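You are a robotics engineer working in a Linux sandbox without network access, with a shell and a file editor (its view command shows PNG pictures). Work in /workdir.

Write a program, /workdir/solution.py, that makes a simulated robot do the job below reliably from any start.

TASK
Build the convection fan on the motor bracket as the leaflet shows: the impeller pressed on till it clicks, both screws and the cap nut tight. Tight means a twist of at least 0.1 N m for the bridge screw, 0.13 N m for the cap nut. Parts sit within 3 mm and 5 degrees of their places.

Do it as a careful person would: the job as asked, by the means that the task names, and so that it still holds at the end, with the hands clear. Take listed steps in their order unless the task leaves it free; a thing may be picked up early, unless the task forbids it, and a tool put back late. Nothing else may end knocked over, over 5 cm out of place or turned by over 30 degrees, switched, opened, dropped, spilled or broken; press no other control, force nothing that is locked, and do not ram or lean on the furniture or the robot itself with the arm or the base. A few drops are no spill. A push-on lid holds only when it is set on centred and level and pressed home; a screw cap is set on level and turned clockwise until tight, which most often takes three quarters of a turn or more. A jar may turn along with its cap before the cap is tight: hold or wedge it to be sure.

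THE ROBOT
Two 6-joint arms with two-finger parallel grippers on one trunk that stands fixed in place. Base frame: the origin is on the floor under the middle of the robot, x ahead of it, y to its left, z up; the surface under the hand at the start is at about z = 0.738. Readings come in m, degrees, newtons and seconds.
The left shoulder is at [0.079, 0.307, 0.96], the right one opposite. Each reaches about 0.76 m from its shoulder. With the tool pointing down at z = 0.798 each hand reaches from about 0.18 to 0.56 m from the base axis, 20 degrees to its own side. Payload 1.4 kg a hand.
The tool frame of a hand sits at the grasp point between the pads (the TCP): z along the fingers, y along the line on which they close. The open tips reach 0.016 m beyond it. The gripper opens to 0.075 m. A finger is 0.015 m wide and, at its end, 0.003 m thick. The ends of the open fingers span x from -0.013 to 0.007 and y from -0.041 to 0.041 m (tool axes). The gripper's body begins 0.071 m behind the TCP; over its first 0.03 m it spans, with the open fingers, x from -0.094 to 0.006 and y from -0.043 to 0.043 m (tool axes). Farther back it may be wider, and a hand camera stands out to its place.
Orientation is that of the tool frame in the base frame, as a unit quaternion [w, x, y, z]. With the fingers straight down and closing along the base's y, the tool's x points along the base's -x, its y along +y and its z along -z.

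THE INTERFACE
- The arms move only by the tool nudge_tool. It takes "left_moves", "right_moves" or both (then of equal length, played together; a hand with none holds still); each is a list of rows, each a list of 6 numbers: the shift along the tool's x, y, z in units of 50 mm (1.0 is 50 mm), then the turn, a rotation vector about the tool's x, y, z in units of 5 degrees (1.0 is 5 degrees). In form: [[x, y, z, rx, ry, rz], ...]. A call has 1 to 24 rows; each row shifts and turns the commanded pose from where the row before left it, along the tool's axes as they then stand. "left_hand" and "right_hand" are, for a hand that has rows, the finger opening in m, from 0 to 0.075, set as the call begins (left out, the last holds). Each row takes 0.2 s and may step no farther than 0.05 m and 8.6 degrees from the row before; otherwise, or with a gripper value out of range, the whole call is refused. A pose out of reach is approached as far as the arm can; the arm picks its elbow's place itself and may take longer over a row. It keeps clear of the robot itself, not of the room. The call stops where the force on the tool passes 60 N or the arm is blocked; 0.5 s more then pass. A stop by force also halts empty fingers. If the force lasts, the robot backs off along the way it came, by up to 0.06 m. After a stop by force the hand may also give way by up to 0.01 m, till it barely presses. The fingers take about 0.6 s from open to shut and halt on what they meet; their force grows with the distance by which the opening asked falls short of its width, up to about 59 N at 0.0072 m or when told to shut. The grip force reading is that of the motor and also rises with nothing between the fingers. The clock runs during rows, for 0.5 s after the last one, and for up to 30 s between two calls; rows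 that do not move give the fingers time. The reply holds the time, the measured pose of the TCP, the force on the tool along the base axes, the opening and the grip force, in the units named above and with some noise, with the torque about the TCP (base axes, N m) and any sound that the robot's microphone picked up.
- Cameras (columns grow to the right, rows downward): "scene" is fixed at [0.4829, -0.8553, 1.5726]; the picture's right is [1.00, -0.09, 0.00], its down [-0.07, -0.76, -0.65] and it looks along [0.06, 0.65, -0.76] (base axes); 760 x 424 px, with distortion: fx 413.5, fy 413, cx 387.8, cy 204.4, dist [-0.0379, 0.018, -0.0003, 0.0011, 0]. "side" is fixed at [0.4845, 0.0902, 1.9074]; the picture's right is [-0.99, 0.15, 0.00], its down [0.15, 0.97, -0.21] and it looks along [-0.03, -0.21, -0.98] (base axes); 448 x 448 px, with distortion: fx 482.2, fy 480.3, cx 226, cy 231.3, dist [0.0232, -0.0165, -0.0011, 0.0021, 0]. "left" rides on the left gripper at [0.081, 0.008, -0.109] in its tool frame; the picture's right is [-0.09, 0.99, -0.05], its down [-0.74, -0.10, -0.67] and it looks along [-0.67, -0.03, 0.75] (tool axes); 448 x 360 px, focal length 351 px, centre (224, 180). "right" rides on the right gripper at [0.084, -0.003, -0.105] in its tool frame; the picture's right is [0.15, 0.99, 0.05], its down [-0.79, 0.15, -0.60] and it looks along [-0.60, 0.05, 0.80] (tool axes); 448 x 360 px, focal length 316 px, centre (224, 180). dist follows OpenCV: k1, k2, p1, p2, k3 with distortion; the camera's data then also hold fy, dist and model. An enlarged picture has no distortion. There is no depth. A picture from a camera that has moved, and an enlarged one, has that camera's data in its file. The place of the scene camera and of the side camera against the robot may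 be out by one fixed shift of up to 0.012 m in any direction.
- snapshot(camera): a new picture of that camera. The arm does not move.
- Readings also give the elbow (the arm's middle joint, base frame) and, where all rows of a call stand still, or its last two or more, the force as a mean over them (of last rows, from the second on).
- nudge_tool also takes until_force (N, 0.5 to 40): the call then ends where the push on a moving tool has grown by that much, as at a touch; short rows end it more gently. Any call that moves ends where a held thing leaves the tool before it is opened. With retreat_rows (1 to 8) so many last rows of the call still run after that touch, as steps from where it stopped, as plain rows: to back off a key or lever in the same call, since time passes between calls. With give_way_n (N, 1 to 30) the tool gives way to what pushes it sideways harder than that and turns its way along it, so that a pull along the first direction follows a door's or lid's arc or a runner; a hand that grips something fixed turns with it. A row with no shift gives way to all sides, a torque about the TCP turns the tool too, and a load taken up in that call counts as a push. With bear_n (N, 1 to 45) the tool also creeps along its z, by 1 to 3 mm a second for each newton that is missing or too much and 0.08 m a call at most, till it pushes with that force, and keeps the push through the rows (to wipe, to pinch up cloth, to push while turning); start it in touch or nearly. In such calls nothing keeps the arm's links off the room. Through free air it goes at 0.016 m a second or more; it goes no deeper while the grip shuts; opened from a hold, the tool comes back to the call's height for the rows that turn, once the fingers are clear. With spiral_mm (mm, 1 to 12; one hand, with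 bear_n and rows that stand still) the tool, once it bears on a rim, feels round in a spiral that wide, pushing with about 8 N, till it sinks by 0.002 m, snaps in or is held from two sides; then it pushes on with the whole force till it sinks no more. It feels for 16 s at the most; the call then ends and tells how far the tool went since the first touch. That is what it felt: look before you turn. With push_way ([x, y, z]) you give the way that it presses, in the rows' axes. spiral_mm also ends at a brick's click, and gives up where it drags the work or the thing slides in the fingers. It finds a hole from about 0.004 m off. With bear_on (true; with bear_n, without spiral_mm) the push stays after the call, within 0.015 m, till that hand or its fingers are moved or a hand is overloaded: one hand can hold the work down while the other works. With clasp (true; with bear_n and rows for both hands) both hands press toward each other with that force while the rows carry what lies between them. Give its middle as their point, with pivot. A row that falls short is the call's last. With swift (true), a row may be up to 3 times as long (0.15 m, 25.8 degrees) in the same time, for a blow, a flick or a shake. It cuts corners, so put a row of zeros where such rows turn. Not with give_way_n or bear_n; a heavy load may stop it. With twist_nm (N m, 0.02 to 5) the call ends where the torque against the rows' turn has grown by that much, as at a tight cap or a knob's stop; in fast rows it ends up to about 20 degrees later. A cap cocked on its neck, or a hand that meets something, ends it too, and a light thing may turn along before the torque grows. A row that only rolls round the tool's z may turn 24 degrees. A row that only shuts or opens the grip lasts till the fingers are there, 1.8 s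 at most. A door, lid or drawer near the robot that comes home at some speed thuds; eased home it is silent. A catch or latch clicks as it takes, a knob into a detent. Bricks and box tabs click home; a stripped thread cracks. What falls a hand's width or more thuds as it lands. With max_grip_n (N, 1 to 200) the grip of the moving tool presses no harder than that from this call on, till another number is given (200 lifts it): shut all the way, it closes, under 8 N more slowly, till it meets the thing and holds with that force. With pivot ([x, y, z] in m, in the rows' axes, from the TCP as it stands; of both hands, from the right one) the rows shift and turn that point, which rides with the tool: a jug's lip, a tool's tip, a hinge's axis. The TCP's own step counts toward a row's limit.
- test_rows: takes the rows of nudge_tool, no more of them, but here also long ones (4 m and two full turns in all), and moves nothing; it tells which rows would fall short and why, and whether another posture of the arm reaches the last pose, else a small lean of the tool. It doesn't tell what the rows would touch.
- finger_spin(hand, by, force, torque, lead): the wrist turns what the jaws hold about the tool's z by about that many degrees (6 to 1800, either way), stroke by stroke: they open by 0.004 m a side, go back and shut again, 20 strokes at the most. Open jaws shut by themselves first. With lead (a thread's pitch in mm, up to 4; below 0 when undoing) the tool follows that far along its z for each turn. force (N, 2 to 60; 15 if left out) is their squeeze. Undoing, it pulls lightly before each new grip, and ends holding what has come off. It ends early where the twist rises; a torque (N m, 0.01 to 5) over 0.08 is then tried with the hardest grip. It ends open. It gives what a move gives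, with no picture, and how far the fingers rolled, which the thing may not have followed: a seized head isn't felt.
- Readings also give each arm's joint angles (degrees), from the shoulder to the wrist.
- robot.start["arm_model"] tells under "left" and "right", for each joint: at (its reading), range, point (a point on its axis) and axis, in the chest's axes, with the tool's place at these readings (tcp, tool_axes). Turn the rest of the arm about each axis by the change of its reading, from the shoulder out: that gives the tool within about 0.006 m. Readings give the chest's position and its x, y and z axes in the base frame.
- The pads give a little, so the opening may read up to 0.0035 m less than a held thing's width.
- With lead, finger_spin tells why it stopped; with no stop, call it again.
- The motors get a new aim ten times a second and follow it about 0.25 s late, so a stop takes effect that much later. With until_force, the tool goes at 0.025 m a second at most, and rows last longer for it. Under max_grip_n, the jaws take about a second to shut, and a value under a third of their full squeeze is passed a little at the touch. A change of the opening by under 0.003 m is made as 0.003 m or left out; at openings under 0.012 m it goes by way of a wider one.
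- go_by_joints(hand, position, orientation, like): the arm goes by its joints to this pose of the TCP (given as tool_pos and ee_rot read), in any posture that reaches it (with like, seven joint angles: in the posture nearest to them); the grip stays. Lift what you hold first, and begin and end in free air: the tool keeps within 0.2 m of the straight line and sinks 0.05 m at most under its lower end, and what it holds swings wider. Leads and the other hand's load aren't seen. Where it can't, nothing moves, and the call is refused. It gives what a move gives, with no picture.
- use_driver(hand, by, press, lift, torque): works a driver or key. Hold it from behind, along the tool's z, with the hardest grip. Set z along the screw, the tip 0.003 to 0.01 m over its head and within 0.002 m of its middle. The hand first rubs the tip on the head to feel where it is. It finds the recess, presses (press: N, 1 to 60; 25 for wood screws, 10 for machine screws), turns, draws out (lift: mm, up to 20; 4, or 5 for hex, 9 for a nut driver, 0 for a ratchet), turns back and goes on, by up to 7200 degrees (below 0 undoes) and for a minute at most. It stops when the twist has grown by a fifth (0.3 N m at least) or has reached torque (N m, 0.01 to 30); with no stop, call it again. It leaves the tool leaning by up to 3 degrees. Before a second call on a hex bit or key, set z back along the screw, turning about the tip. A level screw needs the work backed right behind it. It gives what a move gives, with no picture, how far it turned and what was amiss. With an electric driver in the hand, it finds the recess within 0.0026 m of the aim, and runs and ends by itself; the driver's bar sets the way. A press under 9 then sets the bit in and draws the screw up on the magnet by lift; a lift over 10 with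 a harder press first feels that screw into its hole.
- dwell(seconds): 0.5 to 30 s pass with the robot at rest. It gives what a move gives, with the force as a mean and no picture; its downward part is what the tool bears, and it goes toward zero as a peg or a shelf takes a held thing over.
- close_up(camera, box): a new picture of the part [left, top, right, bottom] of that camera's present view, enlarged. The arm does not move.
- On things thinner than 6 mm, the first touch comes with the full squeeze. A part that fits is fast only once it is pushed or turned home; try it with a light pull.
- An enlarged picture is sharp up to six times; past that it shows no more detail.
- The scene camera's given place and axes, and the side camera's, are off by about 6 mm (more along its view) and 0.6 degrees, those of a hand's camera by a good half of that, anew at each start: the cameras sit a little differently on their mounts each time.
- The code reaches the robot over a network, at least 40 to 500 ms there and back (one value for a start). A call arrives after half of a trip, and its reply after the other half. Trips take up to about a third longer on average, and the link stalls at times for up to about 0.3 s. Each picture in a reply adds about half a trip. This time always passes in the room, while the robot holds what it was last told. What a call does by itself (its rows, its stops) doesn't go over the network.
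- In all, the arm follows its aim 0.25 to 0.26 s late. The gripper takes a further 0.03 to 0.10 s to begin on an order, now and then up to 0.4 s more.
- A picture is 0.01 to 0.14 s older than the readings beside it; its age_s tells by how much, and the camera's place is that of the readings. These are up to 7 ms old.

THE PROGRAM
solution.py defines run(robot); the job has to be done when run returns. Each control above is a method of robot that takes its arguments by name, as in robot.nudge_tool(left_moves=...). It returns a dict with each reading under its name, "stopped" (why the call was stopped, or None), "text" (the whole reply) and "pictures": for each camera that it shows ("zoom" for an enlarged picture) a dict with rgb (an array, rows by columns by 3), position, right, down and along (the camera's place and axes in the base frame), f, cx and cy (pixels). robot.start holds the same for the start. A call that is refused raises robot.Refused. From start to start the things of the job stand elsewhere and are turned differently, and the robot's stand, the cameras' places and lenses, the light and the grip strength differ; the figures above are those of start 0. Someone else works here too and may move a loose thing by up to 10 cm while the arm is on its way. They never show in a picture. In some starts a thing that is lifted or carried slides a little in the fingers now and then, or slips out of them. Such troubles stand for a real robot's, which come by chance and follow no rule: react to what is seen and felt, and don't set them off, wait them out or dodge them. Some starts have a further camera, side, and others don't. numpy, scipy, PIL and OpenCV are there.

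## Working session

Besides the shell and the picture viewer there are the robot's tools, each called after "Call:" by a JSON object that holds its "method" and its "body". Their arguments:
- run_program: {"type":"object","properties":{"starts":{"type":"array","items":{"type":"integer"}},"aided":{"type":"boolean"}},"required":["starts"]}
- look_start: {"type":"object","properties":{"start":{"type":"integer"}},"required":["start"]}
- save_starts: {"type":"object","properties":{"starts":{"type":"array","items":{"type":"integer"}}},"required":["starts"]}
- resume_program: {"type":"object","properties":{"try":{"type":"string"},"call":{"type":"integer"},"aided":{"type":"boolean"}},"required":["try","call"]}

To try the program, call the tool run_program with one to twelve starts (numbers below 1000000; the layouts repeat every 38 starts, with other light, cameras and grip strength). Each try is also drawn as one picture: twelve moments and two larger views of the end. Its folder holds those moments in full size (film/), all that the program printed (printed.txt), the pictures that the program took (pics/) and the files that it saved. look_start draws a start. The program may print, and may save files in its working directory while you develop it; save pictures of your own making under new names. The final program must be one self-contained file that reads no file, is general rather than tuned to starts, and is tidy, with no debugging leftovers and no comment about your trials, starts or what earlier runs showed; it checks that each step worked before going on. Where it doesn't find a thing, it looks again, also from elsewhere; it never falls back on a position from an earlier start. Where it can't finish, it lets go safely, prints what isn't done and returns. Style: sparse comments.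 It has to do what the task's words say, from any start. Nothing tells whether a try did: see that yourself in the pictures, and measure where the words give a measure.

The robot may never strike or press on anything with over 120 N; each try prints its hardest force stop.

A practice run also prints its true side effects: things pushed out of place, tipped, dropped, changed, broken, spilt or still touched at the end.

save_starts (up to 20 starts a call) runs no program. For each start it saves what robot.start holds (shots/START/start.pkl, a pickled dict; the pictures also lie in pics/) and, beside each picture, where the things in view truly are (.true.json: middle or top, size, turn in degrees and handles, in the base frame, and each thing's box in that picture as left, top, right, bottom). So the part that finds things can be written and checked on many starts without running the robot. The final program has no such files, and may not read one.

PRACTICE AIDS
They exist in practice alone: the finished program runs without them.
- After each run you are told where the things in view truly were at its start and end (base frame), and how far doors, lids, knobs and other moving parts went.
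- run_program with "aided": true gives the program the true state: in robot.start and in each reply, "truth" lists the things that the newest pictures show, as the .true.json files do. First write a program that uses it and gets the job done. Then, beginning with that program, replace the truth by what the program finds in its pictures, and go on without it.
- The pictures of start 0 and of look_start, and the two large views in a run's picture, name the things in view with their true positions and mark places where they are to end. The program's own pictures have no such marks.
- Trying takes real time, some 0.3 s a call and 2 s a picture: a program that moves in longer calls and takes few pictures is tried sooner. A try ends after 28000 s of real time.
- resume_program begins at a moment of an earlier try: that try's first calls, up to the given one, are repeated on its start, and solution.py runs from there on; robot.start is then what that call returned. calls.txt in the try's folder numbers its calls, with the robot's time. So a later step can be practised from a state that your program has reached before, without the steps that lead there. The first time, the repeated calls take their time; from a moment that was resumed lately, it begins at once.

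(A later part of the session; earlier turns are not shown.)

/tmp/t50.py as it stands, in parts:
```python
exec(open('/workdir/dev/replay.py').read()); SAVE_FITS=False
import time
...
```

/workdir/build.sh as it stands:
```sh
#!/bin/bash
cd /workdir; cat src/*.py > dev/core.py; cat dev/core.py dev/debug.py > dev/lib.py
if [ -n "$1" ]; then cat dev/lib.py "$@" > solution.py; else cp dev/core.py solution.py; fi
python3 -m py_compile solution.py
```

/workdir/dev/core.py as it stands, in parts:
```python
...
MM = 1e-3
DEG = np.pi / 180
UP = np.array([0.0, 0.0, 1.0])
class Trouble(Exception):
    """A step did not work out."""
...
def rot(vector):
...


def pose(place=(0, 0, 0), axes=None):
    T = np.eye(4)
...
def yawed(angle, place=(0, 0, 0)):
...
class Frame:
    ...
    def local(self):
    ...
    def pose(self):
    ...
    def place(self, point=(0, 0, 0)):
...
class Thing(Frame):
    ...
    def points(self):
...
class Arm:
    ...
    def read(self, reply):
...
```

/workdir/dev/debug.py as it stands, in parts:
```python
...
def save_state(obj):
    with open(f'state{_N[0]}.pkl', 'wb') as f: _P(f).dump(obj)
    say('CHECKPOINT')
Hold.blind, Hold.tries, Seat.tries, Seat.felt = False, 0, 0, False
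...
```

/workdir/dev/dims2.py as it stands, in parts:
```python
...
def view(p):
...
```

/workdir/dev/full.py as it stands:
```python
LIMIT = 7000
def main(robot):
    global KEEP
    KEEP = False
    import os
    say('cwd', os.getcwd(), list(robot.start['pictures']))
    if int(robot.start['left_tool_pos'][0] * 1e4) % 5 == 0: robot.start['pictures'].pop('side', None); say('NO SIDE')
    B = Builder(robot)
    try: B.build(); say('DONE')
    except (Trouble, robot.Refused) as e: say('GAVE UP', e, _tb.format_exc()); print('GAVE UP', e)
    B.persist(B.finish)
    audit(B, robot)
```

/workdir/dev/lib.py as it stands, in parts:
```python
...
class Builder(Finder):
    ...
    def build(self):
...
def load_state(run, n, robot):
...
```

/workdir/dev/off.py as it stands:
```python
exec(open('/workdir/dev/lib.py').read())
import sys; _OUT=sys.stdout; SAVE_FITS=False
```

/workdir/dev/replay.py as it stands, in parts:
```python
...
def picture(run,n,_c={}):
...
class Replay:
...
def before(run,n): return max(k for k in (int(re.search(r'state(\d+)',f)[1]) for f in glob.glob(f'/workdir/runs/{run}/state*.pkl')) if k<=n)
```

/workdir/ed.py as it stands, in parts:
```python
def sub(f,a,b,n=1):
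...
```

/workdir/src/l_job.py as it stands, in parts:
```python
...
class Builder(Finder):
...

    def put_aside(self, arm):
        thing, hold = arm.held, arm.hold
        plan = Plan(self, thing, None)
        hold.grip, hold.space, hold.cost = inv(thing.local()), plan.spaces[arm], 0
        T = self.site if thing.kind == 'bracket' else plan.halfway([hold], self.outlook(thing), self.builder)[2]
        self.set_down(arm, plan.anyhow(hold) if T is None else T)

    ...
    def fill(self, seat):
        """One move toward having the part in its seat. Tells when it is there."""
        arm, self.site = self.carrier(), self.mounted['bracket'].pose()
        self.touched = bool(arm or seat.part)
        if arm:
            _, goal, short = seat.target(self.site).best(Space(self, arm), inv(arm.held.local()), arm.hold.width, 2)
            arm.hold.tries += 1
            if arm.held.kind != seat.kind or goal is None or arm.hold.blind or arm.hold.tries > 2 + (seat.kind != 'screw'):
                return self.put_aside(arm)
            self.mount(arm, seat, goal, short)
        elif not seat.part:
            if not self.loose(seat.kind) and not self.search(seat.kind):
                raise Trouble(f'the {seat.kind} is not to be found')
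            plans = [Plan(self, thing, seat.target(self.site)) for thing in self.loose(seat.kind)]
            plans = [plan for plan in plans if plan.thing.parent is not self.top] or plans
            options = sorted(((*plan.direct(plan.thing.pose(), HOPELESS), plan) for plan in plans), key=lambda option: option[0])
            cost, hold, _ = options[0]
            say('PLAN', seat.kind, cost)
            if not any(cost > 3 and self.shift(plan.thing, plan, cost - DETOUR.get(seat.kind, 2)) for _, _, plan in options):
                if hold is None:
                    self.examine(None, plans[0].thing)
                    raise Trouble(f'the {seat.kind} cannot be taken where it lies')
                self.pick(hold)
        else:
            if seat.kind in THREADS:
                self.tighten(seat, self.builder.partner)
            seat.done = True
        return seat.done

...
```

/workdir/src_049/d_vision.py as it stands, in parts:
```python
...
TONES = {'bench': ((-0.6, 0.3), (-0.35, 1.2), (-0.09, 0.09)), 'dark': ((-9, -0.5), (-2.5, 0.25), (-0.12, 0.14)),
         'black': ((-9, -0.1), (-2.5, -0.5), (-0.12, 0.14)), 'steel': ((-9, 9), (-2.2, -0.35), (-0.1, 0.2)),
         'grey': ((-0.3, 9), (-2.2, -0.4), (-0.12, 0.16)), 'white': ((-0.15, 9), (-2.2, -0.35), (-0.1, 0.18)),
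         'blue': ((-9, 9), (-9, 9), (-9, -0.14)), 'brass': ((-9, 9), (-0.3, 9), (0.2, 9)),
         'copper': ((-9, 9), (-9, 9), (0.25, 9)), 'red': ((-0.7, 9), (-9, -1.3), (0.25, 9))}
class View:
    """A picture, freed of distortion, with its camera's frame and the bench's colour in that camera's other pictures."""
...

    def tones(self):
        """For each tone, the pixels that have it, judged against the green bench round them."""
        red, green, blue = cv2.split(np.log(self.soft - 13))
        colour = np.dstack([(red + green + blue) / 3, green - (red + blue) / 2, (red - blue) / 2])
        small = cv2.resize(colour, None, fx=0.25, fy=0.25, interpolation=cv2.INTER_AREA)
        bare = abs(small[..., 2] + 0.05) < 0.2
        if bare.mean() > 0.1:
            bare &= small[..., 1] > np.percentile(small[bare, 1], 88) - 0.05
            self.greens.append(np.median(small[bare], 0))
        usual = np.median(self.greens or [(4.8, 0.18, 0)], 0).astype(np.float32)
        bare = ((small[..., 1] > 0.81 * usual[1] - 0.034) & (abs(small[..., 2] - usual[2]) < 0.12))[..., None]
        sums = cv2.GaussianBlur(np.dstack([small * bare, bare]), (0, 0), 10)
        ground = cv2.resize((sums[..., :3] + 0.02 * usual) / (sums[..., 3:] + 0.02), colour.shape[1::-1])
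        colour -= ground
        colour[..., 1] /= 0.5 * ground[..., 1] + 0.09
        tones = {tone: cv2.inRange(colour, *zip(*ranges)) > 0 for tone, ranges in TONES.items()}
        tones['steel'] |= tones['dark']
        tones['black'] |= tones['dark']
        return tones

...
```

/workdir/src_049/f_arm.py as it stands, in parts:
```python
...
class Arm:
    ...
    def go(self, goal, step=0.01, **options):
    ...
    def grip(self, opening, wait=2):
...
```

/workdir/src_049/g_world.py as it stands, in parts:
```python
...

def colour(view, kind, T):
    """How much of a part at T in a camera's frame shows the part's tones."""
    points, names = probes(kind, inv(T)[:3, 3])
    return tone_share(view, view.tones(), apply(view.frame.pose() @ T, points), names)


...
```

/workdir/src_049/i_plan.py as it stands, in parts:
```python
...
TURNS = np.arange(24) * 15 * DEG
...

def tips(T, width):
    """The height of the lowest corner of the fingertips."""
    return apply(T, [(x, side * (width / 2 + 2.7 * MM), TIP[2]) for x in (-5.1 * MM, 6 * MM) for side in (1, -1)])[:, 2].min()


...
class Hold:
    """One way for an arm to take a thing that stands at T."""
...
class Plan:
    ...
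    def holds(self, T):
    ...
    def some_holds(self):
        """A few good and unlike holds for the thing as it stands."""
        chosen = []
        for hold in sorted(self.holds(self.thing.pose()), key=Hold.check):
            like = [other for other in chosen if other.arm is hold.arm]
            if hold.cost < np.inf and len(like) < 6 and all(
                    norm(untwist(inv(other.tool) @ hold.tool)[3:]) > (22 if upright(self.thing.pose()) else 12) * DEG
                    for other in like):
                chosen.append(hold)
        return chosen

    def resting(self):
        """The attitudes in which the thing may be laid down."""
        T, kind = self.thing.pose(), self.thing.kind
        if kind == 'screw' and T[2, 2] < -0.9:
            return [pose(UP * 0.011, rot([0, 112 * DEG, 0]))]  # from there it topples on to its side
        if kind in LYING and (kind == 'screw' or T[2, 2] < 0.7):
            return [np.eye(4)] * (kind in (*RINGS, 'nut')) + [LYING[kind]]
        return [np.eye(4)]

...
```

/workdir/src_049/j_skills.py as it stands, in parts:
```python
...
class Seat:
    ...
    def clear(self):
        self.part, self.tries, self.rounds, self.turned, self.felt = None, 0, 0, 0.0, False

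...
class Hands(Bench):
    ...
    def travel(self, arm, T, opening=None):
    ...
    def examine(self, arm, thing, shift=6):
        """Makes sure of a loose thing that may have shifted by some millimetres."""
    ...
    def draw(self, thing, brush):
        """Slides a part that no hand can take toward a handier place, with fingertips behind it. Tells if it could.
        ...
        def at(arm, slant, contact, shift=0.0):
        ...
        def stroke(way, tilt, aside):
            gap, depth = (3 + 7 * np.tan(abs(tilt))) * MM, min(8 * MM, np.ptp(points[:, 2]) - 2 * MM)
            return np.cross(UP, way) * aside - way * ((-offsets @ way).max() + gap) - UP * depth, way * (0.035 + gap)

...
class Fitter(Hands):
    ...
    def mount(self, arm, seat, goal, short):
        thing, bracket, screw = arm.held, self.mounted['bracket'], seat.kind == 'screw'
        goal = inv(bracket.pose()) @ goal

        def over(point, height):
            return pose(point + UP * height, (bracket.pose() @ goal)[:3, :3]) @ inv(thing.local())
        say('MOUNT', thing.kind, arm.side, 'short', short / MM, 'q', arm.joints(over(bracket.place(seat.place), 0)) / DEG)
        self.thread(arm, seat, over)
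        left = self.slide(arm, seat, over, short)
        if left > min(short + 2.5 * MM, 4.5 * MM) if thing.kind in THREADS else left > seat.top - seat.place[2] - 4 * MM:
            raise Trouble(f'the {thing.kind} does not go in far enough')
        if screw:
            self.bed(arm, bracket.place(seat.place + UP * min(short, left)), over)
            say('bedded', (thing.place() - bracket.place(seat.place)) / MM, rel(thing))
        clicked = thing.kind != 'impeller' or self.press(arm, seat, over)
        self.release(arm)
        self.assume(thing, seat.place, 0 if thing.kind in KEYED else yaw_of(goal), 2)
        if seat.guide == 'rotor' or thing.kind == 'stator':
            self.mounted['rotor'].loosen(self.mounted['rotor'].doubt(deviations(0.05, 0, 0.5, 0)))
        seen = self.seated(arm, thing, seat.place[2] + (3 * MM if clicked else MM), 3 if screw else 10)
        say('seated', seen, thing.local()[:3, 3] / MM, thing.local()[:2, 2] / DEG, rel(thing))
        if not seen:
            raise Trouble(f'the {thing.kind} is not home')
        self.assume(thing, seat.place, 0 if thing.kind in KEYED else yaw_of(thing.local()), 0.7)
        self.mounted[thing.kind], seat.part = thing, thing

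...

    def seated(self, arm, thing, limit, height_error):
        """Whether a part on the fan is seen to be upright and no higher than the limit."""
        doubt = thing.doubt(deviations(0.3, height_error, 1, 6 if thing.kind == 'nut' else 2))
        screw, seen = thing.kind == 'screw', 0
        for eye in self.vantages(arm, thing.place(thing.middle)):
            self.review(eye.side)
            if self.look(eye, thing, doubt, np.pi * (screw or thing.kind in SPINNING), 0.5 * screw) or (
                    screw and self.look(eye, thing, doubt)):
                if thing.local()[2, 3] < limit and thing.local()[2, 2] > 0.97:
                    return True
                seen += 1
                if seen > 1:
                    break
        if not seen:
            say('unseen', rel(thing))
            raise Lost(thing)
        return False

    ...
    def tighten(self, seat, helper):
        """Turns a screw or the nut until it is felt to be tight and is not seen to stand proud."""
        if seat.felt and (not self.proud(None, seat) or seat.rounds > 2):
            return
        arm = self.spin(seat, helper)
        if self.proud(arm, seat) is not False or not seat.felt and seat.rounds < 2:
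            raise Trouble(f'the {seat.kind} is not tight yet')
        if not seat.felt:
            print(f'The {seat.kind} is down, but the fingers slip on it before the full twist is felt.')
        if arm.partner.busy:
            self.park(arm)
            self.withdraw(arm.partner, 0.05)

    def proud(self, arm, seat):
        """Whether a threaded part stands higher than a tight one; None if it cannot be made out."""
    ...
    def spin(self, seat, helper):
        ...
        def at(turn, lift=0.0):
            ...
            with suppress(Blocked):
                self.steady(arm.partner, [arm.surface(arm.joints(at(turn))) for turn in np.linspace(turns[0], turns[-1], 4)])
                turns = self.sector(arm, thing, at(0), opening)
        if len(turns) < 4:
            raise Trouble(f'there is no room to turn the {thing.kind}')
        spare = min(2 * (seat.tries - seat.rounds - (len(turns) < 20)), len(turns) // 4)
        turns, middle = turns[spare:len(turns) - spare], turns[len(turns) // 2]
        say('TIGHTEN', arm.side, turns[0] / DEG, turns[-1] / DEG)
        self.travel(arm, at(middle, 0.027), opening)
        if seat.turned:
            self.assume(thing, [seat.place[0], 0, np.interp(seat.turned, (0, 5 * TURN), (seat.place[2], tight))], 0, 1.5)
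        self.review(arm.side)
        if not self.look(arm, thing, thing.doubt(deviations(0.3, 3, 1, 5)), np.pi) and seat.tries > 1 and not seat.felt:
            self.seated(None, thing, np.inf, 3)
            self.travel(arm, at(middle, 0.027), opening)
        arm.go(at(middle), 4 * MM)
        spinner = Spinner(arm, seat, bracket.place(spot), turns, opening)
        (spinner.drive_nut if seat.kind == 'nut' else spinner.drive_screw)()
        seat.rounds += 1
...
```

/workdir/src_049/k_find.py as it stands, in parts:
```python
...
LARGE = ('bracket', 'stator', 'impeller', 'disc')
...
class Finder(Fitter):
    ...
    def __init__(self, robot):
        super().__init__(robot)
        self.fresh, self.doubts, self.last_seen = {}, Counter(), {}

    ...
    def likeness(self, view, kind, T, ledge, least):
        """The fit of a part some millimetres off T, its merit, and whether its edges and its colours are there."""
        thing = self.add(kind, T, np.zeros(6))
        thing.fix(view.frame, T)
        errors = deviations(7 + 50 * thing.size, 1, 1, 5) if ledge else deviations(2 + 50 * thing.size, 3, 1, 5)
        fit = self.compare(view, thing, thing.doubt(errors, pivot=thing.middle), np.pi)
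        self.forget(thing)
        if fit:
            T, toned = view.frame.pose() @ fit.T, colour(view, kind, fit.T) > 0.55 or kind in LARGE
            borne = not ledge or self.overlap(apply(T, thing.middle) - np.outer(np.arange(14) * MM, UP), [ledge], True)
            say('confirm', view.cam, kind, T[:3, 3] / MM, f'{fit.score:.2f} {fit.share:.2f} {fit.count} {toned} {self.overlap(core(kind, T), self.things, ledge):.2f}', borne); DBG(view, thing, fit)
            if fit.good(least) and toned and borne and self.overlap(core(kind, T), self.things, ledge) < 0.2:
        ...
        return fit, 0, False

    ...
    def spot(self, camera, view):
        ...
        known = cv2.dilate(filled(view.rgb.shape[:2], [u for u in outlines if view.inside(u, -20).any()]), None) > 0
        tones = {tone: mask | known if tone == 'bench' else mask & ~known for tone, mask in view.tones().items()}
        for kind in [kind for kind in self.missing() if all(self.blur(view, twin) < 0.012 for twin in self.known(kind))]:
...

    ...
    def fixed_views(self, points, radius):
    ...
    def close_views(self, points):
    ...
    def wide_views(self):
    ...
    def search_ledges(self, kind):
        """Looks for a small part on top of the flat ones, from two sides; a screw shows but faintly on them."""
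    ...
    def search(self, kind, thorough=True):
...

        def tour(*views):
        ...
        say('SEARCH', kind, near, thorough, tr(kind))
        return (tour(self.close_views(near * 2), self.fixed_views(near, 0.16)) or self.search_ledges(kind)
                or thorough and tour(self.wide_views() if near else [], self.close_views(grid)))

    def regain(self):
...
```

```bash
cd /workdir; cat > /tmp/e1.py <<'E'
exec(open('/workdir/ed.py').read())
sub('d_vision.py','''    def tones(self):
        """For each tone, the pixels that have it, judged against the green bench round them."""''','''    def tones(self, lax=False):
        """For each tone, the pixels that have it (if lax, or come near it), judged against the green bench round them."""''')
sub('d_vision.py','''        tones = {tone: cv2.inRange(colour, *zip(*ranges)) > 0 for tone, ranges in TONES.items()}
''','''        tones = {}
        for tone, ranges in TONES.items():
            low, high = np.transpose(ranges)
            leeway = np.array([0.2, 0.6 if low[2] > 0 else 0.08, 0.04]) * (lax and tone != 'bench')
            tones[tone] = cv2.inRange(colour, low - leeway, high + leeway) > 0
''')
sub('g_world.py','def colour(view, kind, T):','def colour(view, kind, T, lax=True):')
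sub('g_world.py','view.tones(), apply','view.tones(lax), apply')
sub('k_find.py',"self.fresh, self.doubts, self.last_seen = {}, Counter(), {}","self.fresh, self.doubts, self.last_seen, self.lax = {}, Counter(), {}, False")
sub('k_find.py',"""            T, toned = view.frame.pose() @ fit.T, colour(view, kind, fit.T) > 0.55 or kind in LARGE
""","""            T, toned = view.frame.pose() @ fit.T, colour(view, kind, fit.T, self.lax or fit.score > 0.8) > 0.55 or kind in LARGE
""")
sub('k_find.py',"for tone, mask in view.tones().items()}","for tone, mask in view.tones(self.lax).items()}")
sub('k_find.py',"""        return (tour(self.close_views(near * 2), self.fixed_views(near, 0.16)) or self.search_ledges(kind)
                or thorough and tour(self.wide_views() if near else [], self.close_views(grid)))
""","""        found = (tour(self.close_views(near * 2), self.fixed_views(near, 0.16)) or self.search_ledges(kind)
                 or thorough and tour(self.wide_views() if near or self.lax else [], self.close_views(grid)))
        self.lax ^= thorough and not found
        return found
""")
# screw on its head
sub('i_plan.py','''def tips(T, width):''','''def headstand(thing):
    return thing.kind == 'screw' and thing.pose()[2, 2] < -0.9


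def tips(T, width):''')
sub('i_plan.py','''        for hold in sorted(self.holds(self.thing.pose()), key=Hold.check):
''','''        holds = [hold for hold in self.holds(self.thing.pose()) if not headstand(self.thing) or not -0.4 < hold.tilt < 0.7]
        for hold in sorted(holds, key=Hold.check):
''')
sub('i_plan.py','''        if kind == 'screw' and T[2, 2] < -0.9:
            return [pose(UP * 0.011, rot([0, 112 * DEG, 0]))]  # from there it topples on to its side
''','''        if headstand(self.thing):  # leaning so far, it topples on to its side
            return [pose(UP * 0.011, rot([0, 112 * DEG, 0])) @ yawed(turn) for turn in TURNS]
''')
sub('j_skills.py',"min(8 * MM, np.ptp(points[:, 2]) - 2 * MM)","min((4 if headstand(thing) else 8) * MM, np.ptp(points[:, 2]) - 2 * MM)")
sub('l_job.py','''                    self.examine(None, plans[0].thing)
''','''                    self.dislodge(plans[0].thing)
''')
sub('l_job.py','''    def put_aside(self, arm):''','''    def dislodge(self, thing):
        """Looks again at a part that no plan can take, and every other time slides it a little, if it is small."""
        self.examine(None, thing)
        self.doubts[thing] += 1
        if self.doubts[thing] % 2 == 0 and thing.parent is self.top and thing.size < 0.02:
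            self.draw(thing, 0)

    def put_aside(self, arm):''')
E
python3 /tmp/e1.py; ./build.sh dev/full.py; python3 /tmp/t50.py | grep -v "^left \[\|^right \["
cat > /tmp/t51.py <<'E'
exec(open('/workdir/dev/replay.py').read()); SAVE_FITS=False
import textwrap
src=open('/workdir/src/d_vision.py').read(); a=src.index('    def tones(self'); b=src.index("        tones = {}")
exec(textwrap.dedent(src[a:b]).replace('def tones','def comps')+'    return colour\n')
for run,k,cam,tone,r in (('049_start67',1190,'right','brass',60),('049_start83',24,'scene','black',25),('049_start68',30,'scene','steel',8),('049_start78',10,'scene','grey',25)):
    B=load_state(run,before(run,300),None)
    v=View(picture(run,k)[1],B.cameras[cam],list(B.greens[cam])); h,w=v.rgb.shape[:2]
    yy,xx=np.mgrid[:h,:w]; m=(xx-w/2)**2+(yy-h/2)**2<r*r
    print(run,tone,[round(v.tones(l)[tone][m].mean(),2) for l in (0,1)], np.percentile(comps(v)[m],[10,50,90],axis=0).T.round(2).tolist())
E
python3 /tmp/t51.py
```

```text
828
[('r', 45, 135, 0.5), ('r', 45, 120, 0.5), ('r', 45, 150, 0.6), ('l', 45, 45, 0.6), ('l', -25, -15, 0.7), ('r', 45, 165, 0.8), ('l', 45, 30, 0.8), ('l', -25, -30, 0.9), ('r', 45, 180, 1.0), ('l', 45, 120, 1.1), ('l', 45, 15, 1.1)]
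(np.float64(4.102435294213056), <__main__.Hold object at 0x7f8782342210>) 15.200305223464966
4.102435294213056 45.0 16.48764944076538
[('l', -25, 120, 0.2), ('l', -25, 105, 0.2), ('l', -25, 135, 0.3), ('l', -25, 150, 0.4), ('l', -25, 165, 0.5), ('l', -25, 90, 0.7)]
(np.float64(5.511374938690447), <__main__.Hold object at 0x7f87823777a0>) 7.399003028869629
5.5033644388890615 -32.0 11.391087532043457
[('l', -25, -15, 0.4), ('r', -25, 75, 0.5), ('l', -25, 105, 0.5), ('r', 45, 135, 0.5), ('l', 45, 45, 0.5), ('l', 45, 30, 0.6), ('r', 45, 150, 0.6), ('l', -25, -30, 0.6), ('r', 45, 120, 0.6), ('l', 45, 60, 0.6), ('r', -25, 60, 0.6), ('r', 45, 105, 0.7)]
(np.float64(3.953886422405327), <__main__.Hold object at 0x7f878239b2f0>) 18.616586446762085
3.953886422405327 45.0 20.159257650375366
[('r', 45, 105, 0.5), ('l', 45, 45, 0.5), ('l', 45, 60, 0.5), ('r', 45, 120, 0.5), ('r', 45, 90, 0.6), ('l', 45, 30, 0.6), ('l', 45, 75, 0.6), ('r', 45, 135, 0.6), ('r', 45, 75, 0.8), ('l', 45, 15, 0.8), ('l', 45, 90, 0.8), ('r', 45, 150, 0.9)]
(np.float64(4.029987614212972), <__main__.Hold object at 0x7f878234f980>) 10.077164649963379
4.029987614212974 45.0 12.284703493118286
049_start67 brass [np.float64(0.11), np.float64(0.94)] [[-0.55, -0.28, 0.69], [-0.54, -0.44, -0.3], [0.29, 0.5, 0.52]]
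049_start83 black [np.float64(0.54), np.float64(0.57)] [[-1.38, -1.29, -0.23], [-0.24, 0.18, 0.78], [0.0, 0.01, 0.03]]
049_start68 steel [np.float64(0.43), np.float64(0.55)] [[-0.19, -0.14, 0.41], [-0.89, -0.46, -0.05], [0.01, 0.06, 0.25]]
049_start78 grey [np.float64(0.1), np.float64(0.18)] [[-0.47, -0.18, 0.07], [-0.62, -0.19, 0.05], [0.01, 0.03, 0.43]]
```

```bash
cd /workdir; cat > /tmp/e2.py <<'E'
exec(open('/workdir/ed.py').read())
sub('j_skills.py',"self.part, self.tries, self.rounds, self.turned, self.felt = None, 0, 0, 0.0, False","self.part, self.tries, self.rounds, self.turned, self.felt, self.awry = None, 0, 0, 0.0, False, False")
sub('j_skills.py',"(3 * MM if clicked else MM), 3 if screw else 10)","(3 * MM if clicked else MM), *((3, 30) if screw else (10, 14)))")
sub('j_skills.py',"""            raise Trouble(f'the {thing.kind} is not home')
""","""            raise Trouble(f'the {thing.kind} is not home')
        seat.awry = thing.local()[2, 2] < 0.99  # the jaws that turn a screw will stand it up
""")
sub('j_skills.py','''    def seated(self, arm, thing, limit, height_error):
        """Whether a part on the fan is seen to be upright and no higher than the limit."""''','''    def seated(self, arm, thing, limit, height_error, lean=14):
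        """Whether a part on the fan is seen to be no higher than the limit, and to lean by no more than some degrees."""''')
sub('j_skills.py',"thing.local()[2, 2] > 0.97:\n                    return True","thing.local()[2, 2] > np.cos(lean * DEG):\n                    return True")
sub('j_skills.py',"""        if self.proud(arm, seat) is not False or not seat.felt and seat.rounds < 2:
""","""        proud = self.proud(arm, seat)
        if proud and seat.rounds > 1 and (seat.part.local()[2, 2] < 0.97 or seat.part.local()[2, 3] > seat.place[2] - 1.5 * MM):
            seat.clear()
            raise Trouble(f'the {seat.kind} has not taken the thread')
        if proud is not False or not seat.felt and seat.rounds < 2:
""")
sub('j_skills.py',"""        self.travel(arm, at(middle, 0.027), opening)
        if seat.turned:""","""        wide = opening + 6 * MM * (seat.awry and not seat.turned)
        self.travel(arm, at(middle, 0.027), wide)
        if seat.turned:""")
sub('j_skills.py',"""            self.travel(arm, at(middle, 0.027), opening)
        arm.go(at(middle), 4 * MM)
""","""            self.travel(arm, at(middle, 0.027), wide)
        arm.go(at(middle), 4 * MM)
        if wide > opening:
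            arm.grip(0, 2)
""")
E
python3 /tmp/e2.py; sed -n 95,273p src/f_arm.py
```

```text
        hand, tips = axes[:, 0] * arms[..., 1] - axes[:, 1] * arms[..., 0]
        return -(hand + tips * self.drag.x[self.drag.weight] / 16) / 0.3, tips

    def error(self, load):
        return self.belief.x[self.offset] + self.belief.x[self.rattle] - LASH * self.play + (self.belief.x[self.sag] + SAG) * load

    def root(self):
        x = self.belief.x[self.stand]
        return pose(self.base + x[:3], rot(x[3:]))

    def pose(self, q=None):
        q = self.q + self.error(self.load) if q is None else q + self.error(self.loads(q)[0])
        return self.root() @ forward(q, np.zeros(3)) @ twist(self.belief.x[self.wobble])

    def slots(self):
        return self.offset + self.sag + self.stand + self.wobble + self.rattle

    def joints(self, T):
        """The joint readings at which the tool is truly at T."""
        q = inverse(inv(self.root()) @ T @ twist(-self.belief.x[self.wobble]), np.zeros(3))
        return q - self.error(self.loads(q - self.belief.x[self.offset])[0])

    def command(self, q, way=0, push=0):
        """The joint command under which joints that move this way arrive at q, with that push downward."""
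        load, lever = self.loads(q)
        lead = self.drag.lead(load, lever, way) - push * lever / STIFFNESS
        return np.clip(q + lead, LOWEST - 1.5 * DEG, HIGHEST + 2 * DEG)

    def rows_to(self, q):
        start, goal = self.aim, forward(q, self.base)
        x = untwist(inv(start) @ goal)
        rows, n = [], int(max(norm(x[:3]) / 0.048, norm(x[3:]) / (8.3 * DEG))) + 1
        for k in range(n):
            row = untwist(inv(self.aim) @ between(start, goal, (k + 1) / n))
            self.aim = self.aim @ twist(row)
            rows.append((row / ROW).tolist())
        return rows

    def send(self, rows, opening=None, **options):
        """Plays rows. Tells whether they ran to their end; a stop that was not asked for is trouble."""
        if opening is not None:
            options[self.side + '_hand'], self.shut = float(np.clip(opening, 0, 0.075)), opening == 0
        for k in range(0, len(rows), 24):
            reply = self.robot.nudge_tool(**{self.side + '_moves': rows[k:k + 24]}, **options)
            options.pop(self.side + '_hand', None)
            self.read(reply)
            self.heard += ' '.join(line for line in reply['text'].split('\n') if line.startswith('heard'))
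            if reply['stopped'] or 'out of reach' in reply['text']:
                self.resume()
                if 'torque' in (reply['stopped'] or '') or 'left the tool' in (reply['stopped'] or '') and not self.held:
                    return False
                raise Trouble(f'the {self.side} arm was stopped: {reply["stopped"] or "out of reach"}')
        return True

    def follow(self, route, opening=None, rest=1, free=True, push=0, **options):
        """Goes through a list of joint readings, a row or more for each."""
        rows, last, way, run = [], self.q, np.zeros(6), np.zeros(6)
        least = (0.1 if len(route) > 1 else 0.02) * DEG
        for k, q in enumerate(route):
            ahead = route[min(k + 1, len(route) - 1)] - last
            ahead = np.where(abs(ahead) > 0.2 * DEG, ahead, route[-1] - last)
            turned = np.where(abs(ahead) > least, np.sign(ahead), way)
            run = np.where(turned == way, run, 0) + abs(q - last)
            way = turned
            if k == 0:
                rows += self.rows_to(self.command(last, 0.8 * way))
            command = self.command(q + LASH * (way - self.play) * abs(way), way, push)
            rows += self.rows_to(command)
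            last = q
        ended = self.send(rows + [STILL] * rest, opening, **options)
        if ended and free and rest:
            loads = self.loads(last)
            self.drag.learn(lambda: self.drag.lead(*loads, way) - command + self.q, list(range(len(self.drag.x))),
                            np.diag((run > (0.7 * DEG if len(route) > 1 else least)) / (0.14 * DEG) ** 2))
        return ended

    def trim(self, point, goal, tolerance, yaw=None, lower=True, tries=8):
        """Brings a point of the tool to the goal by wrist and shoulder; without `lower`, all but the shoulder's part."""
        for _ in range(tries):
            T, J, step = self.pose(), jacobian(self.q, self.base, point), np.zeros(6)
            miss = np.append(goal - apply(T, point), 0 if yaw is None else wrap(yaw - bearing(T[:3, 1])))
            step[[1, 3, 4, 5]] = solve(np.vstack([J[:3], np.eye(6)[5] if yaw is None else J[5]])[:, [1, 3, 4, 5]], miss)
            rates = J[:3] if lower else J[:2] - np.outer(J[:2, 1], J[2] / J[2, 1])
            effect = abs(step) * (norm(rates, axis=0) + (yaw is not None) * 0.026 * abs(J[5]))
            say('  trim', effect[[1, 3, 4, 5]] * np.sign(step[[1, 3, 4, 5]]) / MM)
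            if effect.max() < tolerance:
                break
            self.follow([np.clip(self.q + step * (effect >= tolerance), LOWEST, HIGHEST)])

    def downward(self, point):
        """The shoulder's turn that lowers a point of the tool by a metre, and the way that the point goes with it."""
        way = jacobian(self.q, self.base, point)[:3, 1]
        return np.eye(6)[1] / -way[2], way / -way[2]

    def rise(self, height, step):
        route = [self.q]
        line = self.line(self.pose(), pose(UP * height) @ self.pose(), step)
        for q in line:
            route.append(q if slack(q) > 0 else lifted(route[-1], height / len(line)))
        self.follow(route[1:])

    def line(self, start, goal, step=0.02):
        x = untwist(inv(start) @ goal)
        n = int(max(norm(x[:3]) / step, norm(x[3:]) / (6 * DEG))) + 1
        return [self.joints(between(start, goal, (k + 1) / n)) for k in range(n)]

    def go(self, goal, step=0.01, **options):
        route = self.line(self.pose(), goal, step)
        if min(map(slack, route)) < min(slack(self.q), 0) - 1.5 * DEG:
            raise Trouble(f'the {self.side} arm cannot reach that far')
        self.follow(route, **options)

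    def aim_at(self, T):
        """Commands a pose outright, so that the errors of many rows do not add up."""
        turn = np.roll(Rotation.from_matrix(T[:3, :3]).as_quat(), 1)
        try:
            self.read(self.robot.go_by_joints(hand=self.side, position=T[:3, 3].tolist(), orientation=turn.tolist()))
            self.aim = T
        except self.robot.Refused as refusal:
            say('REFUSED', refusal)
            self.read(self.robot.nudge_tool(**{self.side + '_moves': self.rows_to(inverse(T, self.base))}))

    def relax(self):
        """Takes all strain off the joints where they stand."""
        self.aim_at(forward(self.command(self.q), self.base))

    def resume(self):
        """A stop sets the commands of both arms to where they are, and so lets them sag."""
        other, wanted = self.partner, self.partner.aim
        self.aim, other.aim = forward(self.q, self.base), forward(other.q, other.base)
        self.relax()
        other.aim_at(wanted)

    def grip(self, opening, wait=2):
        self.send(self.rows_to(self.command(self.q)) + [STILL] * wait, opening)

    def holding(self):
        return self.held is not None and self.width > max(self.hold.width - 7 * MM, 2 * MM)

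    def balls(self, q):
        """Centres and radii of balls round the arm's links, and then round the hand."""
        places, axes, T = chain(q, self.base)
        links = [places[k] + share * (places[k + 1] - places[k]) for k in (1, 2) for share in (0.25, 0.5, 0.75, 1)]
        hand = apply(T, [(-0.045, 0, -0.1), self.mount[:3, 3], (-0.02, 0, -0.025)])
        wrist = [places[4], places[4] - 0.055 * axes[4]]
        return np.vstack([links, wrist, hand]), np.array([55, 55, 55, 60, 60, 55, 50, 50, 50, 52, 70, 35, 55]) * MM

    def surface(self, q):
        """Points on the links and on the shut hand."""
        centres, radii = self.balls(q)
        ways = np.array([way for way in itertools.product((-1, 0, 1), repeat=3) if any(way)])
        links = centres[:-3, None] + radii[:-3, None, None] * ways / norm(ways, axis=1)[:, None]
        hand = np.vstack([np.linspace(a, b, 7) for hull in self.hulls + FINGER_HULLS
                          for a, b in itertools.combinations(hull.corners, 2)])
        return np.vstack([*links, apply(self.pose(q), np.vstack([hand, hand * [1, -1, 1]]))])

    def distance(self, points, width):
        """How far points in the tool's frame are from the fingers, and from the rest of the hand."""
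        folded = points.copy()
        folded[:, 1] = abs(points[:, 1]) - width / 2
        return (np.min([hull.distance(folded) for hull in FINGER_HULLS], 0),
                np.min([hull.distance(points) for hull in self.hulls], 0))

    def hides(self, eye, points, own):
        hidden = np.zeros(len(points), bool)
        if not own:
            rays = points - eye
            for centre, radius in list(zip(*self.balls(self.q)))[:-3]:
                share = (rays @ (centre - eye) / (rays ** 2).sum(1)).clip(0, 1)
                hidden |= norm(eye + share[:, None] * rays - centre, axis=1) < radius
        T = inv(self.pose())
        eye, points = apply(T, eye), apply(T, points)
        hidden |= covered(HAND_HULLS if own else self.hulls, eye, points, 3 * MM)
        shift = np.array([0, self.width / 2, 0])
        for flip in ([1, 1, 1], [1, -1, 1]):
            hidden |= covered(FINGER_HULLS, eye * flip - shift, points * flip - shift, (0.2 if own else 1.5) * MM)
        return hidden
```

```bash
cd /workdir; cat > /tmp/e3.py <<'E'
exec(open('/workdir/ed.py').read())
sub('j_skills.py',"""        if proud and seat.rounds > 1 and (seat.part.local()[2, 2] < 0.97 or seat.part.local()[2, 3] > seat.place[2] - 1.5 * MM):
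""","""        if proud and seat.awry and not seat.felt and seat.rounds > 1 and seat.part.local()[2, 3] > seat.place[2] - 2 * MM:
""")
sub('j_skills.py',"seat.awry = thing.local()[2, 2] < 0.99  # the jaws that turn a screw will stand it up","seat.awry = screw and thing.local()[2, 2] < 0.99  # the jaws that turn it will stand it up")
E
python3 /tmp/e3.py; cat > strip.py <<'E'
import ast,glob,re,sys
src=''.join(open(f).read() for f in sorted(glob.glob('/workdir/src/*.py')))
tree=ast.parse(src); lines=src.split('\n'); drop=set()
def dbg(s): return isinstance(s,ast.Expr) and isinstance(s.value,ast.Call) and getattr(s.value.func,'id','') in('say','DBG','CHECKPOINT')
for node in ast.walk(tree):
    for field in ('body','orelse','finalbody'):
        body=getattr(node,field,None)
        if isinstance(body,list) and body:
            if all(dbg(s) for s in body): print('SOLE',body[0].lineno,lines[body[0].lineno-1])
            keep={l for s in body if not dbg(s) and not hasattr(s,'body') for l in range(s.lineno,s.end_lineno+1)}
            for s in body:
                if dbg(s):
                    r=set(range(s.lineno,s.end_lineno+1))
                    if r&keep or not lines[s.lineno-1].lstrip().startswith(('say','DBG','CHECKPOINT')): print('JOINED',s.lineno,lines[s.lineno-1])
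                    drop|=r
out='\n'.join(l for k,l in enumerate(lines,1) if k not in drop)
out=re.sub(r'\n+(# -{20,} .*)\n+(?=(def|class) )',r'\n\n\n\1\n\n',out)
out=re.sub(r'\n+(# -{20,} .*)\n+',r'\n\n\n\1\n\n',out).rstrip()+'\n'
open('/workdir/final.py','w').write(out)
t=ast.parse(out)
import builtins
names={n.id for n in ast.walk(t) if isinstance(n,ast.Name) and isinstance(n.ctx,ast.Load)}
attrs={n.attr for n in ast.walk(t) if isinstance(n,ast.Attribute) and isinstance(n.ctx,ast.Load)}
stores={n.id for n in ast.walk(t) if isinstance(n,ast.Name) and isinstance(n.ctx,ast.Store)}|{a.arg for a in ast.walk(t) if isinstance(a,ast.arg)}|{n.name for n in ast.walk(t) if isinstance(n,(ast.FunctionDef,ast.ClassDef,ast.ExceptHandler))}|{(a.asname or a.name) for n in ast.walk(t) if isinstance(n,(ast.Import,ast.ImportFrom)) for a in n.names}
print('undefined',names-stores-set(dir(builtins)))
print('unused',{s for s in stores-names-attrs if s and not s.startswith('_')})
print('unused attrs',{n.attr for n in ast.walk(t) if isinstance(n,ast.Attribute) and isinstance(n.ctx,ast.Store)}-attrs)
for f in ast.walk(t):
    if isinstance(f,ast.FunctionDef):
        ld={n.id for n in ast.walk(f) if isinstance(n,ast.Name) and isinstance(n.ctx,ast.Load)}
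        st={n.id for n in ast.walk(f) if isinstance(n,ast.Name) and isinstance(n.ctx,ast.Store)}|{a.arg for a in f.args.args}
        if st-ld-{'_','self'}: print('unused local',f.name,st-ld-{'_','self'})
print(len(out.split('\n')),'lines; long:',[(k,len(l)) for k,l in enumerate(out.split('\n'),1) if len(l)>130])
E
python3 strip.py; cat dev/debug.py | head -80
```

```text
undefined set()
unused {'refusal'}
unused attrs set()
unused local edges {'eye'}
unused local candidates {'row'}
unused local spot {'score'}
unused local shift {'cost'}
2716 lines; long: [(228, 136), (289, 133), (291, 132), (514, 137), (1053, 131), (1633, 131), (2594, 135)]

# ======== development harness ========
import pickle as _pk, time as _time, traceback as _tb
np.set_printoptions(suppress=True, precision=2, linewidth=200)
_OUT = None; _N = [0]; _PICS = []; _CALLS = []; TRUTH = {}; _FITS = []; SAVE_FITS = True; KEEP = True
NAMES = {'motor bracket': 'bracket', 'motor rotor': 'rotor', 'motor stator': 'stator', 'thrust bush': 'bush', 'bearing bridge': 'bridge', 'cooling disc': 'disc', 'shaft collar': 'collar', 'fiber washer': 'washer', 'bridge screw': 'screw', 'fan impeller': 'impeller', 'cap nut': 'nut', 'long spacer': 'long spacer', 'short spacer': 'short spacer'}
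def say(*a):
    print(f'#{_N[0]}', *a, file=_OUT, flush=True)
_STD = ('tool_pos', 'ee_rot', 'contact_force', 'mean force', 'wrist_torque', 'grip_width', 'grasp_force', 'joint angles', 'elbow', 'chest', 'joints allow', 'times; it', 'taken', 'stops so far')
class Spy:
    def __init__(s, robot): s.r = robot; s.start = robot.start; s.Refused = robot.Refused
    def __getattr__(s, name):
        f = getattr(s.r, name)
        def call(**kw):
            _N[0] += 1
            r = f(**kw)
            ex = [l for l in r['text'].split('\n') if not l.startswith('t:') and not any(k in l.split(':')[0] for k in _STD)]
            if ex or r['stopped']: say('  REPLY', name, r['stopped'], ex)
            if 'truth' in r: TRUTH['now'] = r['truth']
            _CALLS.append((_N[0], name, kw, {k: v for k, v in r.items() if k != 'pictures'}))
            return r
        return call
def draw(view, items, sc=1, im=None):
    if im is None: im = cv2.resize(np.ascontiguousarray(view.rgb[..., ::-1]), None, fx=sc, fy=sc, interpolation=cv2.INTER_CUBIC)
    for shapes, T, col, hid in items:
        P = outline(shapes, T, 4 * T[2, 3] / view.f)[0]; P = apply(T, P)
        if hid: P = P[~hid(P)]
        for x, y in view.pixels(P).clip(-9, 3000): cv2.circle(im, (int(round((x + .5) * sc - .5)), int(round((y + .5) * sc - .5))), sc // 2, col, -1)
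    return im
_shoot = Bench.shoot
def shoot(self, camera, box=None):
    v = _shoot(self, camera, box); v.n = _N[0]; v.cam = camera
    if KEEP: _PICS.append(dict(n=v.n, cam=camera, png=cv2.imencode('.jpg', v.rgb, [1, 97])[1], f=v.f, cx=v.centre[0] + .5, cy=v.centre[1] + .5, C=v.frame.pose(), level=self.level(), arms=[(a.q.copy(), a.width, a.pose(), a.mount, a.camera.local(), a.play.copy(), a.held and a.held.kind) for a in self.arms], truth=TRUTH.get('now'), things=[(t.kind, t.pose()) for t in self.things]))
    return v
Bench.shoot = shoot
_match = match
def match(view, shapes, guesses, hidden):
    fit = _match(view, shapes, guesses, hidden); expected = guesses[len(guesses) // 2][0]
    name = next((n for n, s in DRAWINGS.items() if s is shapes or shapes[0] in s), 'other')
    if hasattr(view, 'n') and SAVE_FITS:
        C = view.frame.pose()
        if fit:
            say(f'   fit {view.cam} {name} score {fit.score:.2f} n {fit.count} share {fit.share:.2f} strain {fit.strain:.1f} d', C[:3, :3] @ (fit.T[:3, 3] - expected[:3, 3]) / MM, (C @ expected)[:3, :3] @ untwist(inv(expected) @ fit.T)[3:] / DEG)
            _FITS.append(dict(n=view.n, name=name, T=fit.T, info=fit.info, pull=fit.pull, score=fit.score, strain=fit.strain))
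        else: say(f'   fit {view.cam} {name} none')
        view.im = draw(view, [(shapes, fit.T, (0, 0, 255) if fit.good(.45) else (255, 0, 255), hidden)] if fit else [(shapes, expected, (255, 255, 0), hidden)], im=getattr(view, 'im', None)); view.k = getattr(view, 'k', 0) + 1
        if fit: cv2.putText(view.im, f'{name} {fit.score:.2f} {fit.strain:.0f}', (3, 15 + 13 * view.k), 0, .4, (0, 255, 255), 1)
        cv2.imwrite(f'f{view.n:04d}.jpg', view.im, [1, 90])
    return fit
def true_pose(t, level):
    k = NAMES[t['name']]; c = np.array(t['centre']); T = yawed(t['yaw'] * DEG, [c[0], c[1], level + (0.012 if k == 'washer' else 0)])
    if k == 'stator': T = T @ pose([-0.016, 0, 0])
    if k == 'screw': T = T @ yawed(np.pi / 2) @ pose([-.0078, 0, 0]) @ LYING['screw']
    return T
def run(robot):
    global _OUT
    _OUT = open('log.txt', 'w'); t0 = _time.time()
    if 'truth' in robot.start: TRUTH['now'] = robot.start['truth']
    try: main(Spy(robot))
    except Exception: say(_tb.format_exc()); print('EXC', _tb.format_exc()[-300:])
    finally:
        say('real', _time.time() - t0, 'cpu', _time.process_time(), 'MB', __import__('resource').getrusage(0).ru_maxrss // 1024)
        _pk.dump((_CALLS, _FITS), open('log.pkl', 'wb'))
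        for k in range(0, len(_PICS), 60): _pk.dump(_PICS[k:k + 60], open(f'pics{k // 60}.pkl', 'wb'))

def from_truth(B, robot):
    TR = [t for t in robot.start['truth'] if t['name'] in NAMES]
    level = np.mean([t['centre'][2] - t['size'][2] / 2 for t in TR if NAMES[t['name']] not in ('washer', 'screw')])
    B.top.T = pose(UP * level); B.belief.fade(B.top.own, .1, 0)
    for t in TR: B.add(NAMES[t['name']], true_pose(t, level), deviations(1.5, 0, 0, 1 if NAMES[t['name']] != 'screw' else 3))
    edge = min(t['centre'][0] for t in TR) - .03
    B.edge = edge
    B.mounted['bracket'] = next(t for t in B.things if t.kind == 'bracket')
def calibrate(B):
    for A in B.arms: A.relax()
    for A in B.arms:
        br = min((t for t in B.things if t.kind in ('bracket', 'stator')), key=lambda t: norm(t.place() - A.base) + .1 * (t.kind == 'stator'))
        P = br.place() + UP * .01; far = max(0, norm((P - A.base)[:2]) - .42) * 150
        for w, (h, yaw, tilt) in zip((.075, .04, .075), [(.18, 0, 10), (.13, -30, 30), (.16, 60, 10)]):
            for extra in range(0, 40, 5):
```

```bash
cd /workdir; ./build.sh dev/full.py; cp -r src src_050; cp dev/lib.py dev/lib050.py; cat > /tmp/t54.py <<'E'
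exec(open('/workdir/dev/replay.py').read()); SAVE_FITS=False
# smoke test of changed code by replay
run='049_start67'; n=before(run,1186); R=Replay(run,1191); B=load_state(run,n,R); B.lax=False
for s in B.seats: s.awry=False
try: B.build()
except End as e: print('end',e)
run='049_start81'; n=before(run,480); R=Replay(run,530); B=load_state(run,n,R); B.lax=False
for s in B.seats: s.awry=False
try: B.build()
except End as e: print('end',e,[s.awry for s in B.seats])
E
python3 /tmp/t54.py 2>&1 | grep -v trim | cut -c1-160 | tail -32; df -h /workdir | tail -1
```

```text
#1176 CHECKPOINT
#1176 PLAN nut inf
#1176 DRAW nut right [  0.  45. -30.] [22.18 -5.94 -8.  ] [-43.47  11.65   0.  ] 7.538304237912124 []
#1185 TROUBLE the nut is not where it should be [([282, -117, 756], -91.0, 0)]
#1186 SEARCH nut [array([ 0.32, -0.1 ,  0.75])] False [([282, -117, 756], -91.0, 0)]
#1189 cand nut [ 283.18 -117.43  743.51] 1.02
#1190 confirm right nut [ 285.28 -117.62  744.81] 0.82 1.00 100 True 0.00 True
#1190 confirm right nut [ 286.17 -121.74  757.58] 0.31 1.00 117 False 0.00 True
#1190 confirm right nut [ 285.06 -117.85  759.55] 0.31 1.00 137 False 0.00 True
#1190 FOUND nut [ 284.69 -116.97  750.8 ] 1.0 None [([282, -117, 756], -91.0, 0)]
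#1190 PLAN nut 0.39238788809508357
#1190 PICK nut [ 284.69 -116.98  744.8 ] right tilt 0.0 room 7.075365531915289 cost 0.1978209455891249 Style(x=0, z=7, width=26.3, floor=0, cost=0, axis=None, t
end 1191
#476 MOUNT screw left short 0.0 q [ -1.8   54.07 -11.39  71.06  29.81 -48.63]
#482 touch [ 2.03 -0.71  0.18] [-2.4, 0.1, 2.2]
#483 touch [ 1.72  0.11 -0.14] [0.4, -0.4, 2.6]
#491 peck screw [-2.59 -0.35 -4.17] [-3.0, -0.1, 0.9] T(-25,-2,60 y96 t2)
#492 slid 0.0 [-3.03 -0.07  1.04] [2.6, 1.6, 4.1] T(-24,-2,60 y96 t2)
#495 rebed [-1.75  0.29  2.33] [-2.5, 0.8, 2.2] T(-25,-1,60 y96 t2)
#502 bedded [0.07 0.29 3.06] T(-26,2,60 y96 t1)
#508 shifted screw False
#508 seated True [-27.63   0.61  56.23] [ 16.22 -16.69] T(-26,-2,57 y58 t25)
#508 STEADY right (np.float64(0.067), -0.044) [-45.84  40.   -90.  ] 1.4490892757231795 [ 73.4   50.69   3.38  12.07  33.38 -37.3 ]
end 511 [False, False, False, False, False, False, False, False, np.True_, False, False, False, False, False, False]
/dev/vda        252G   25G   57G  31% /
```

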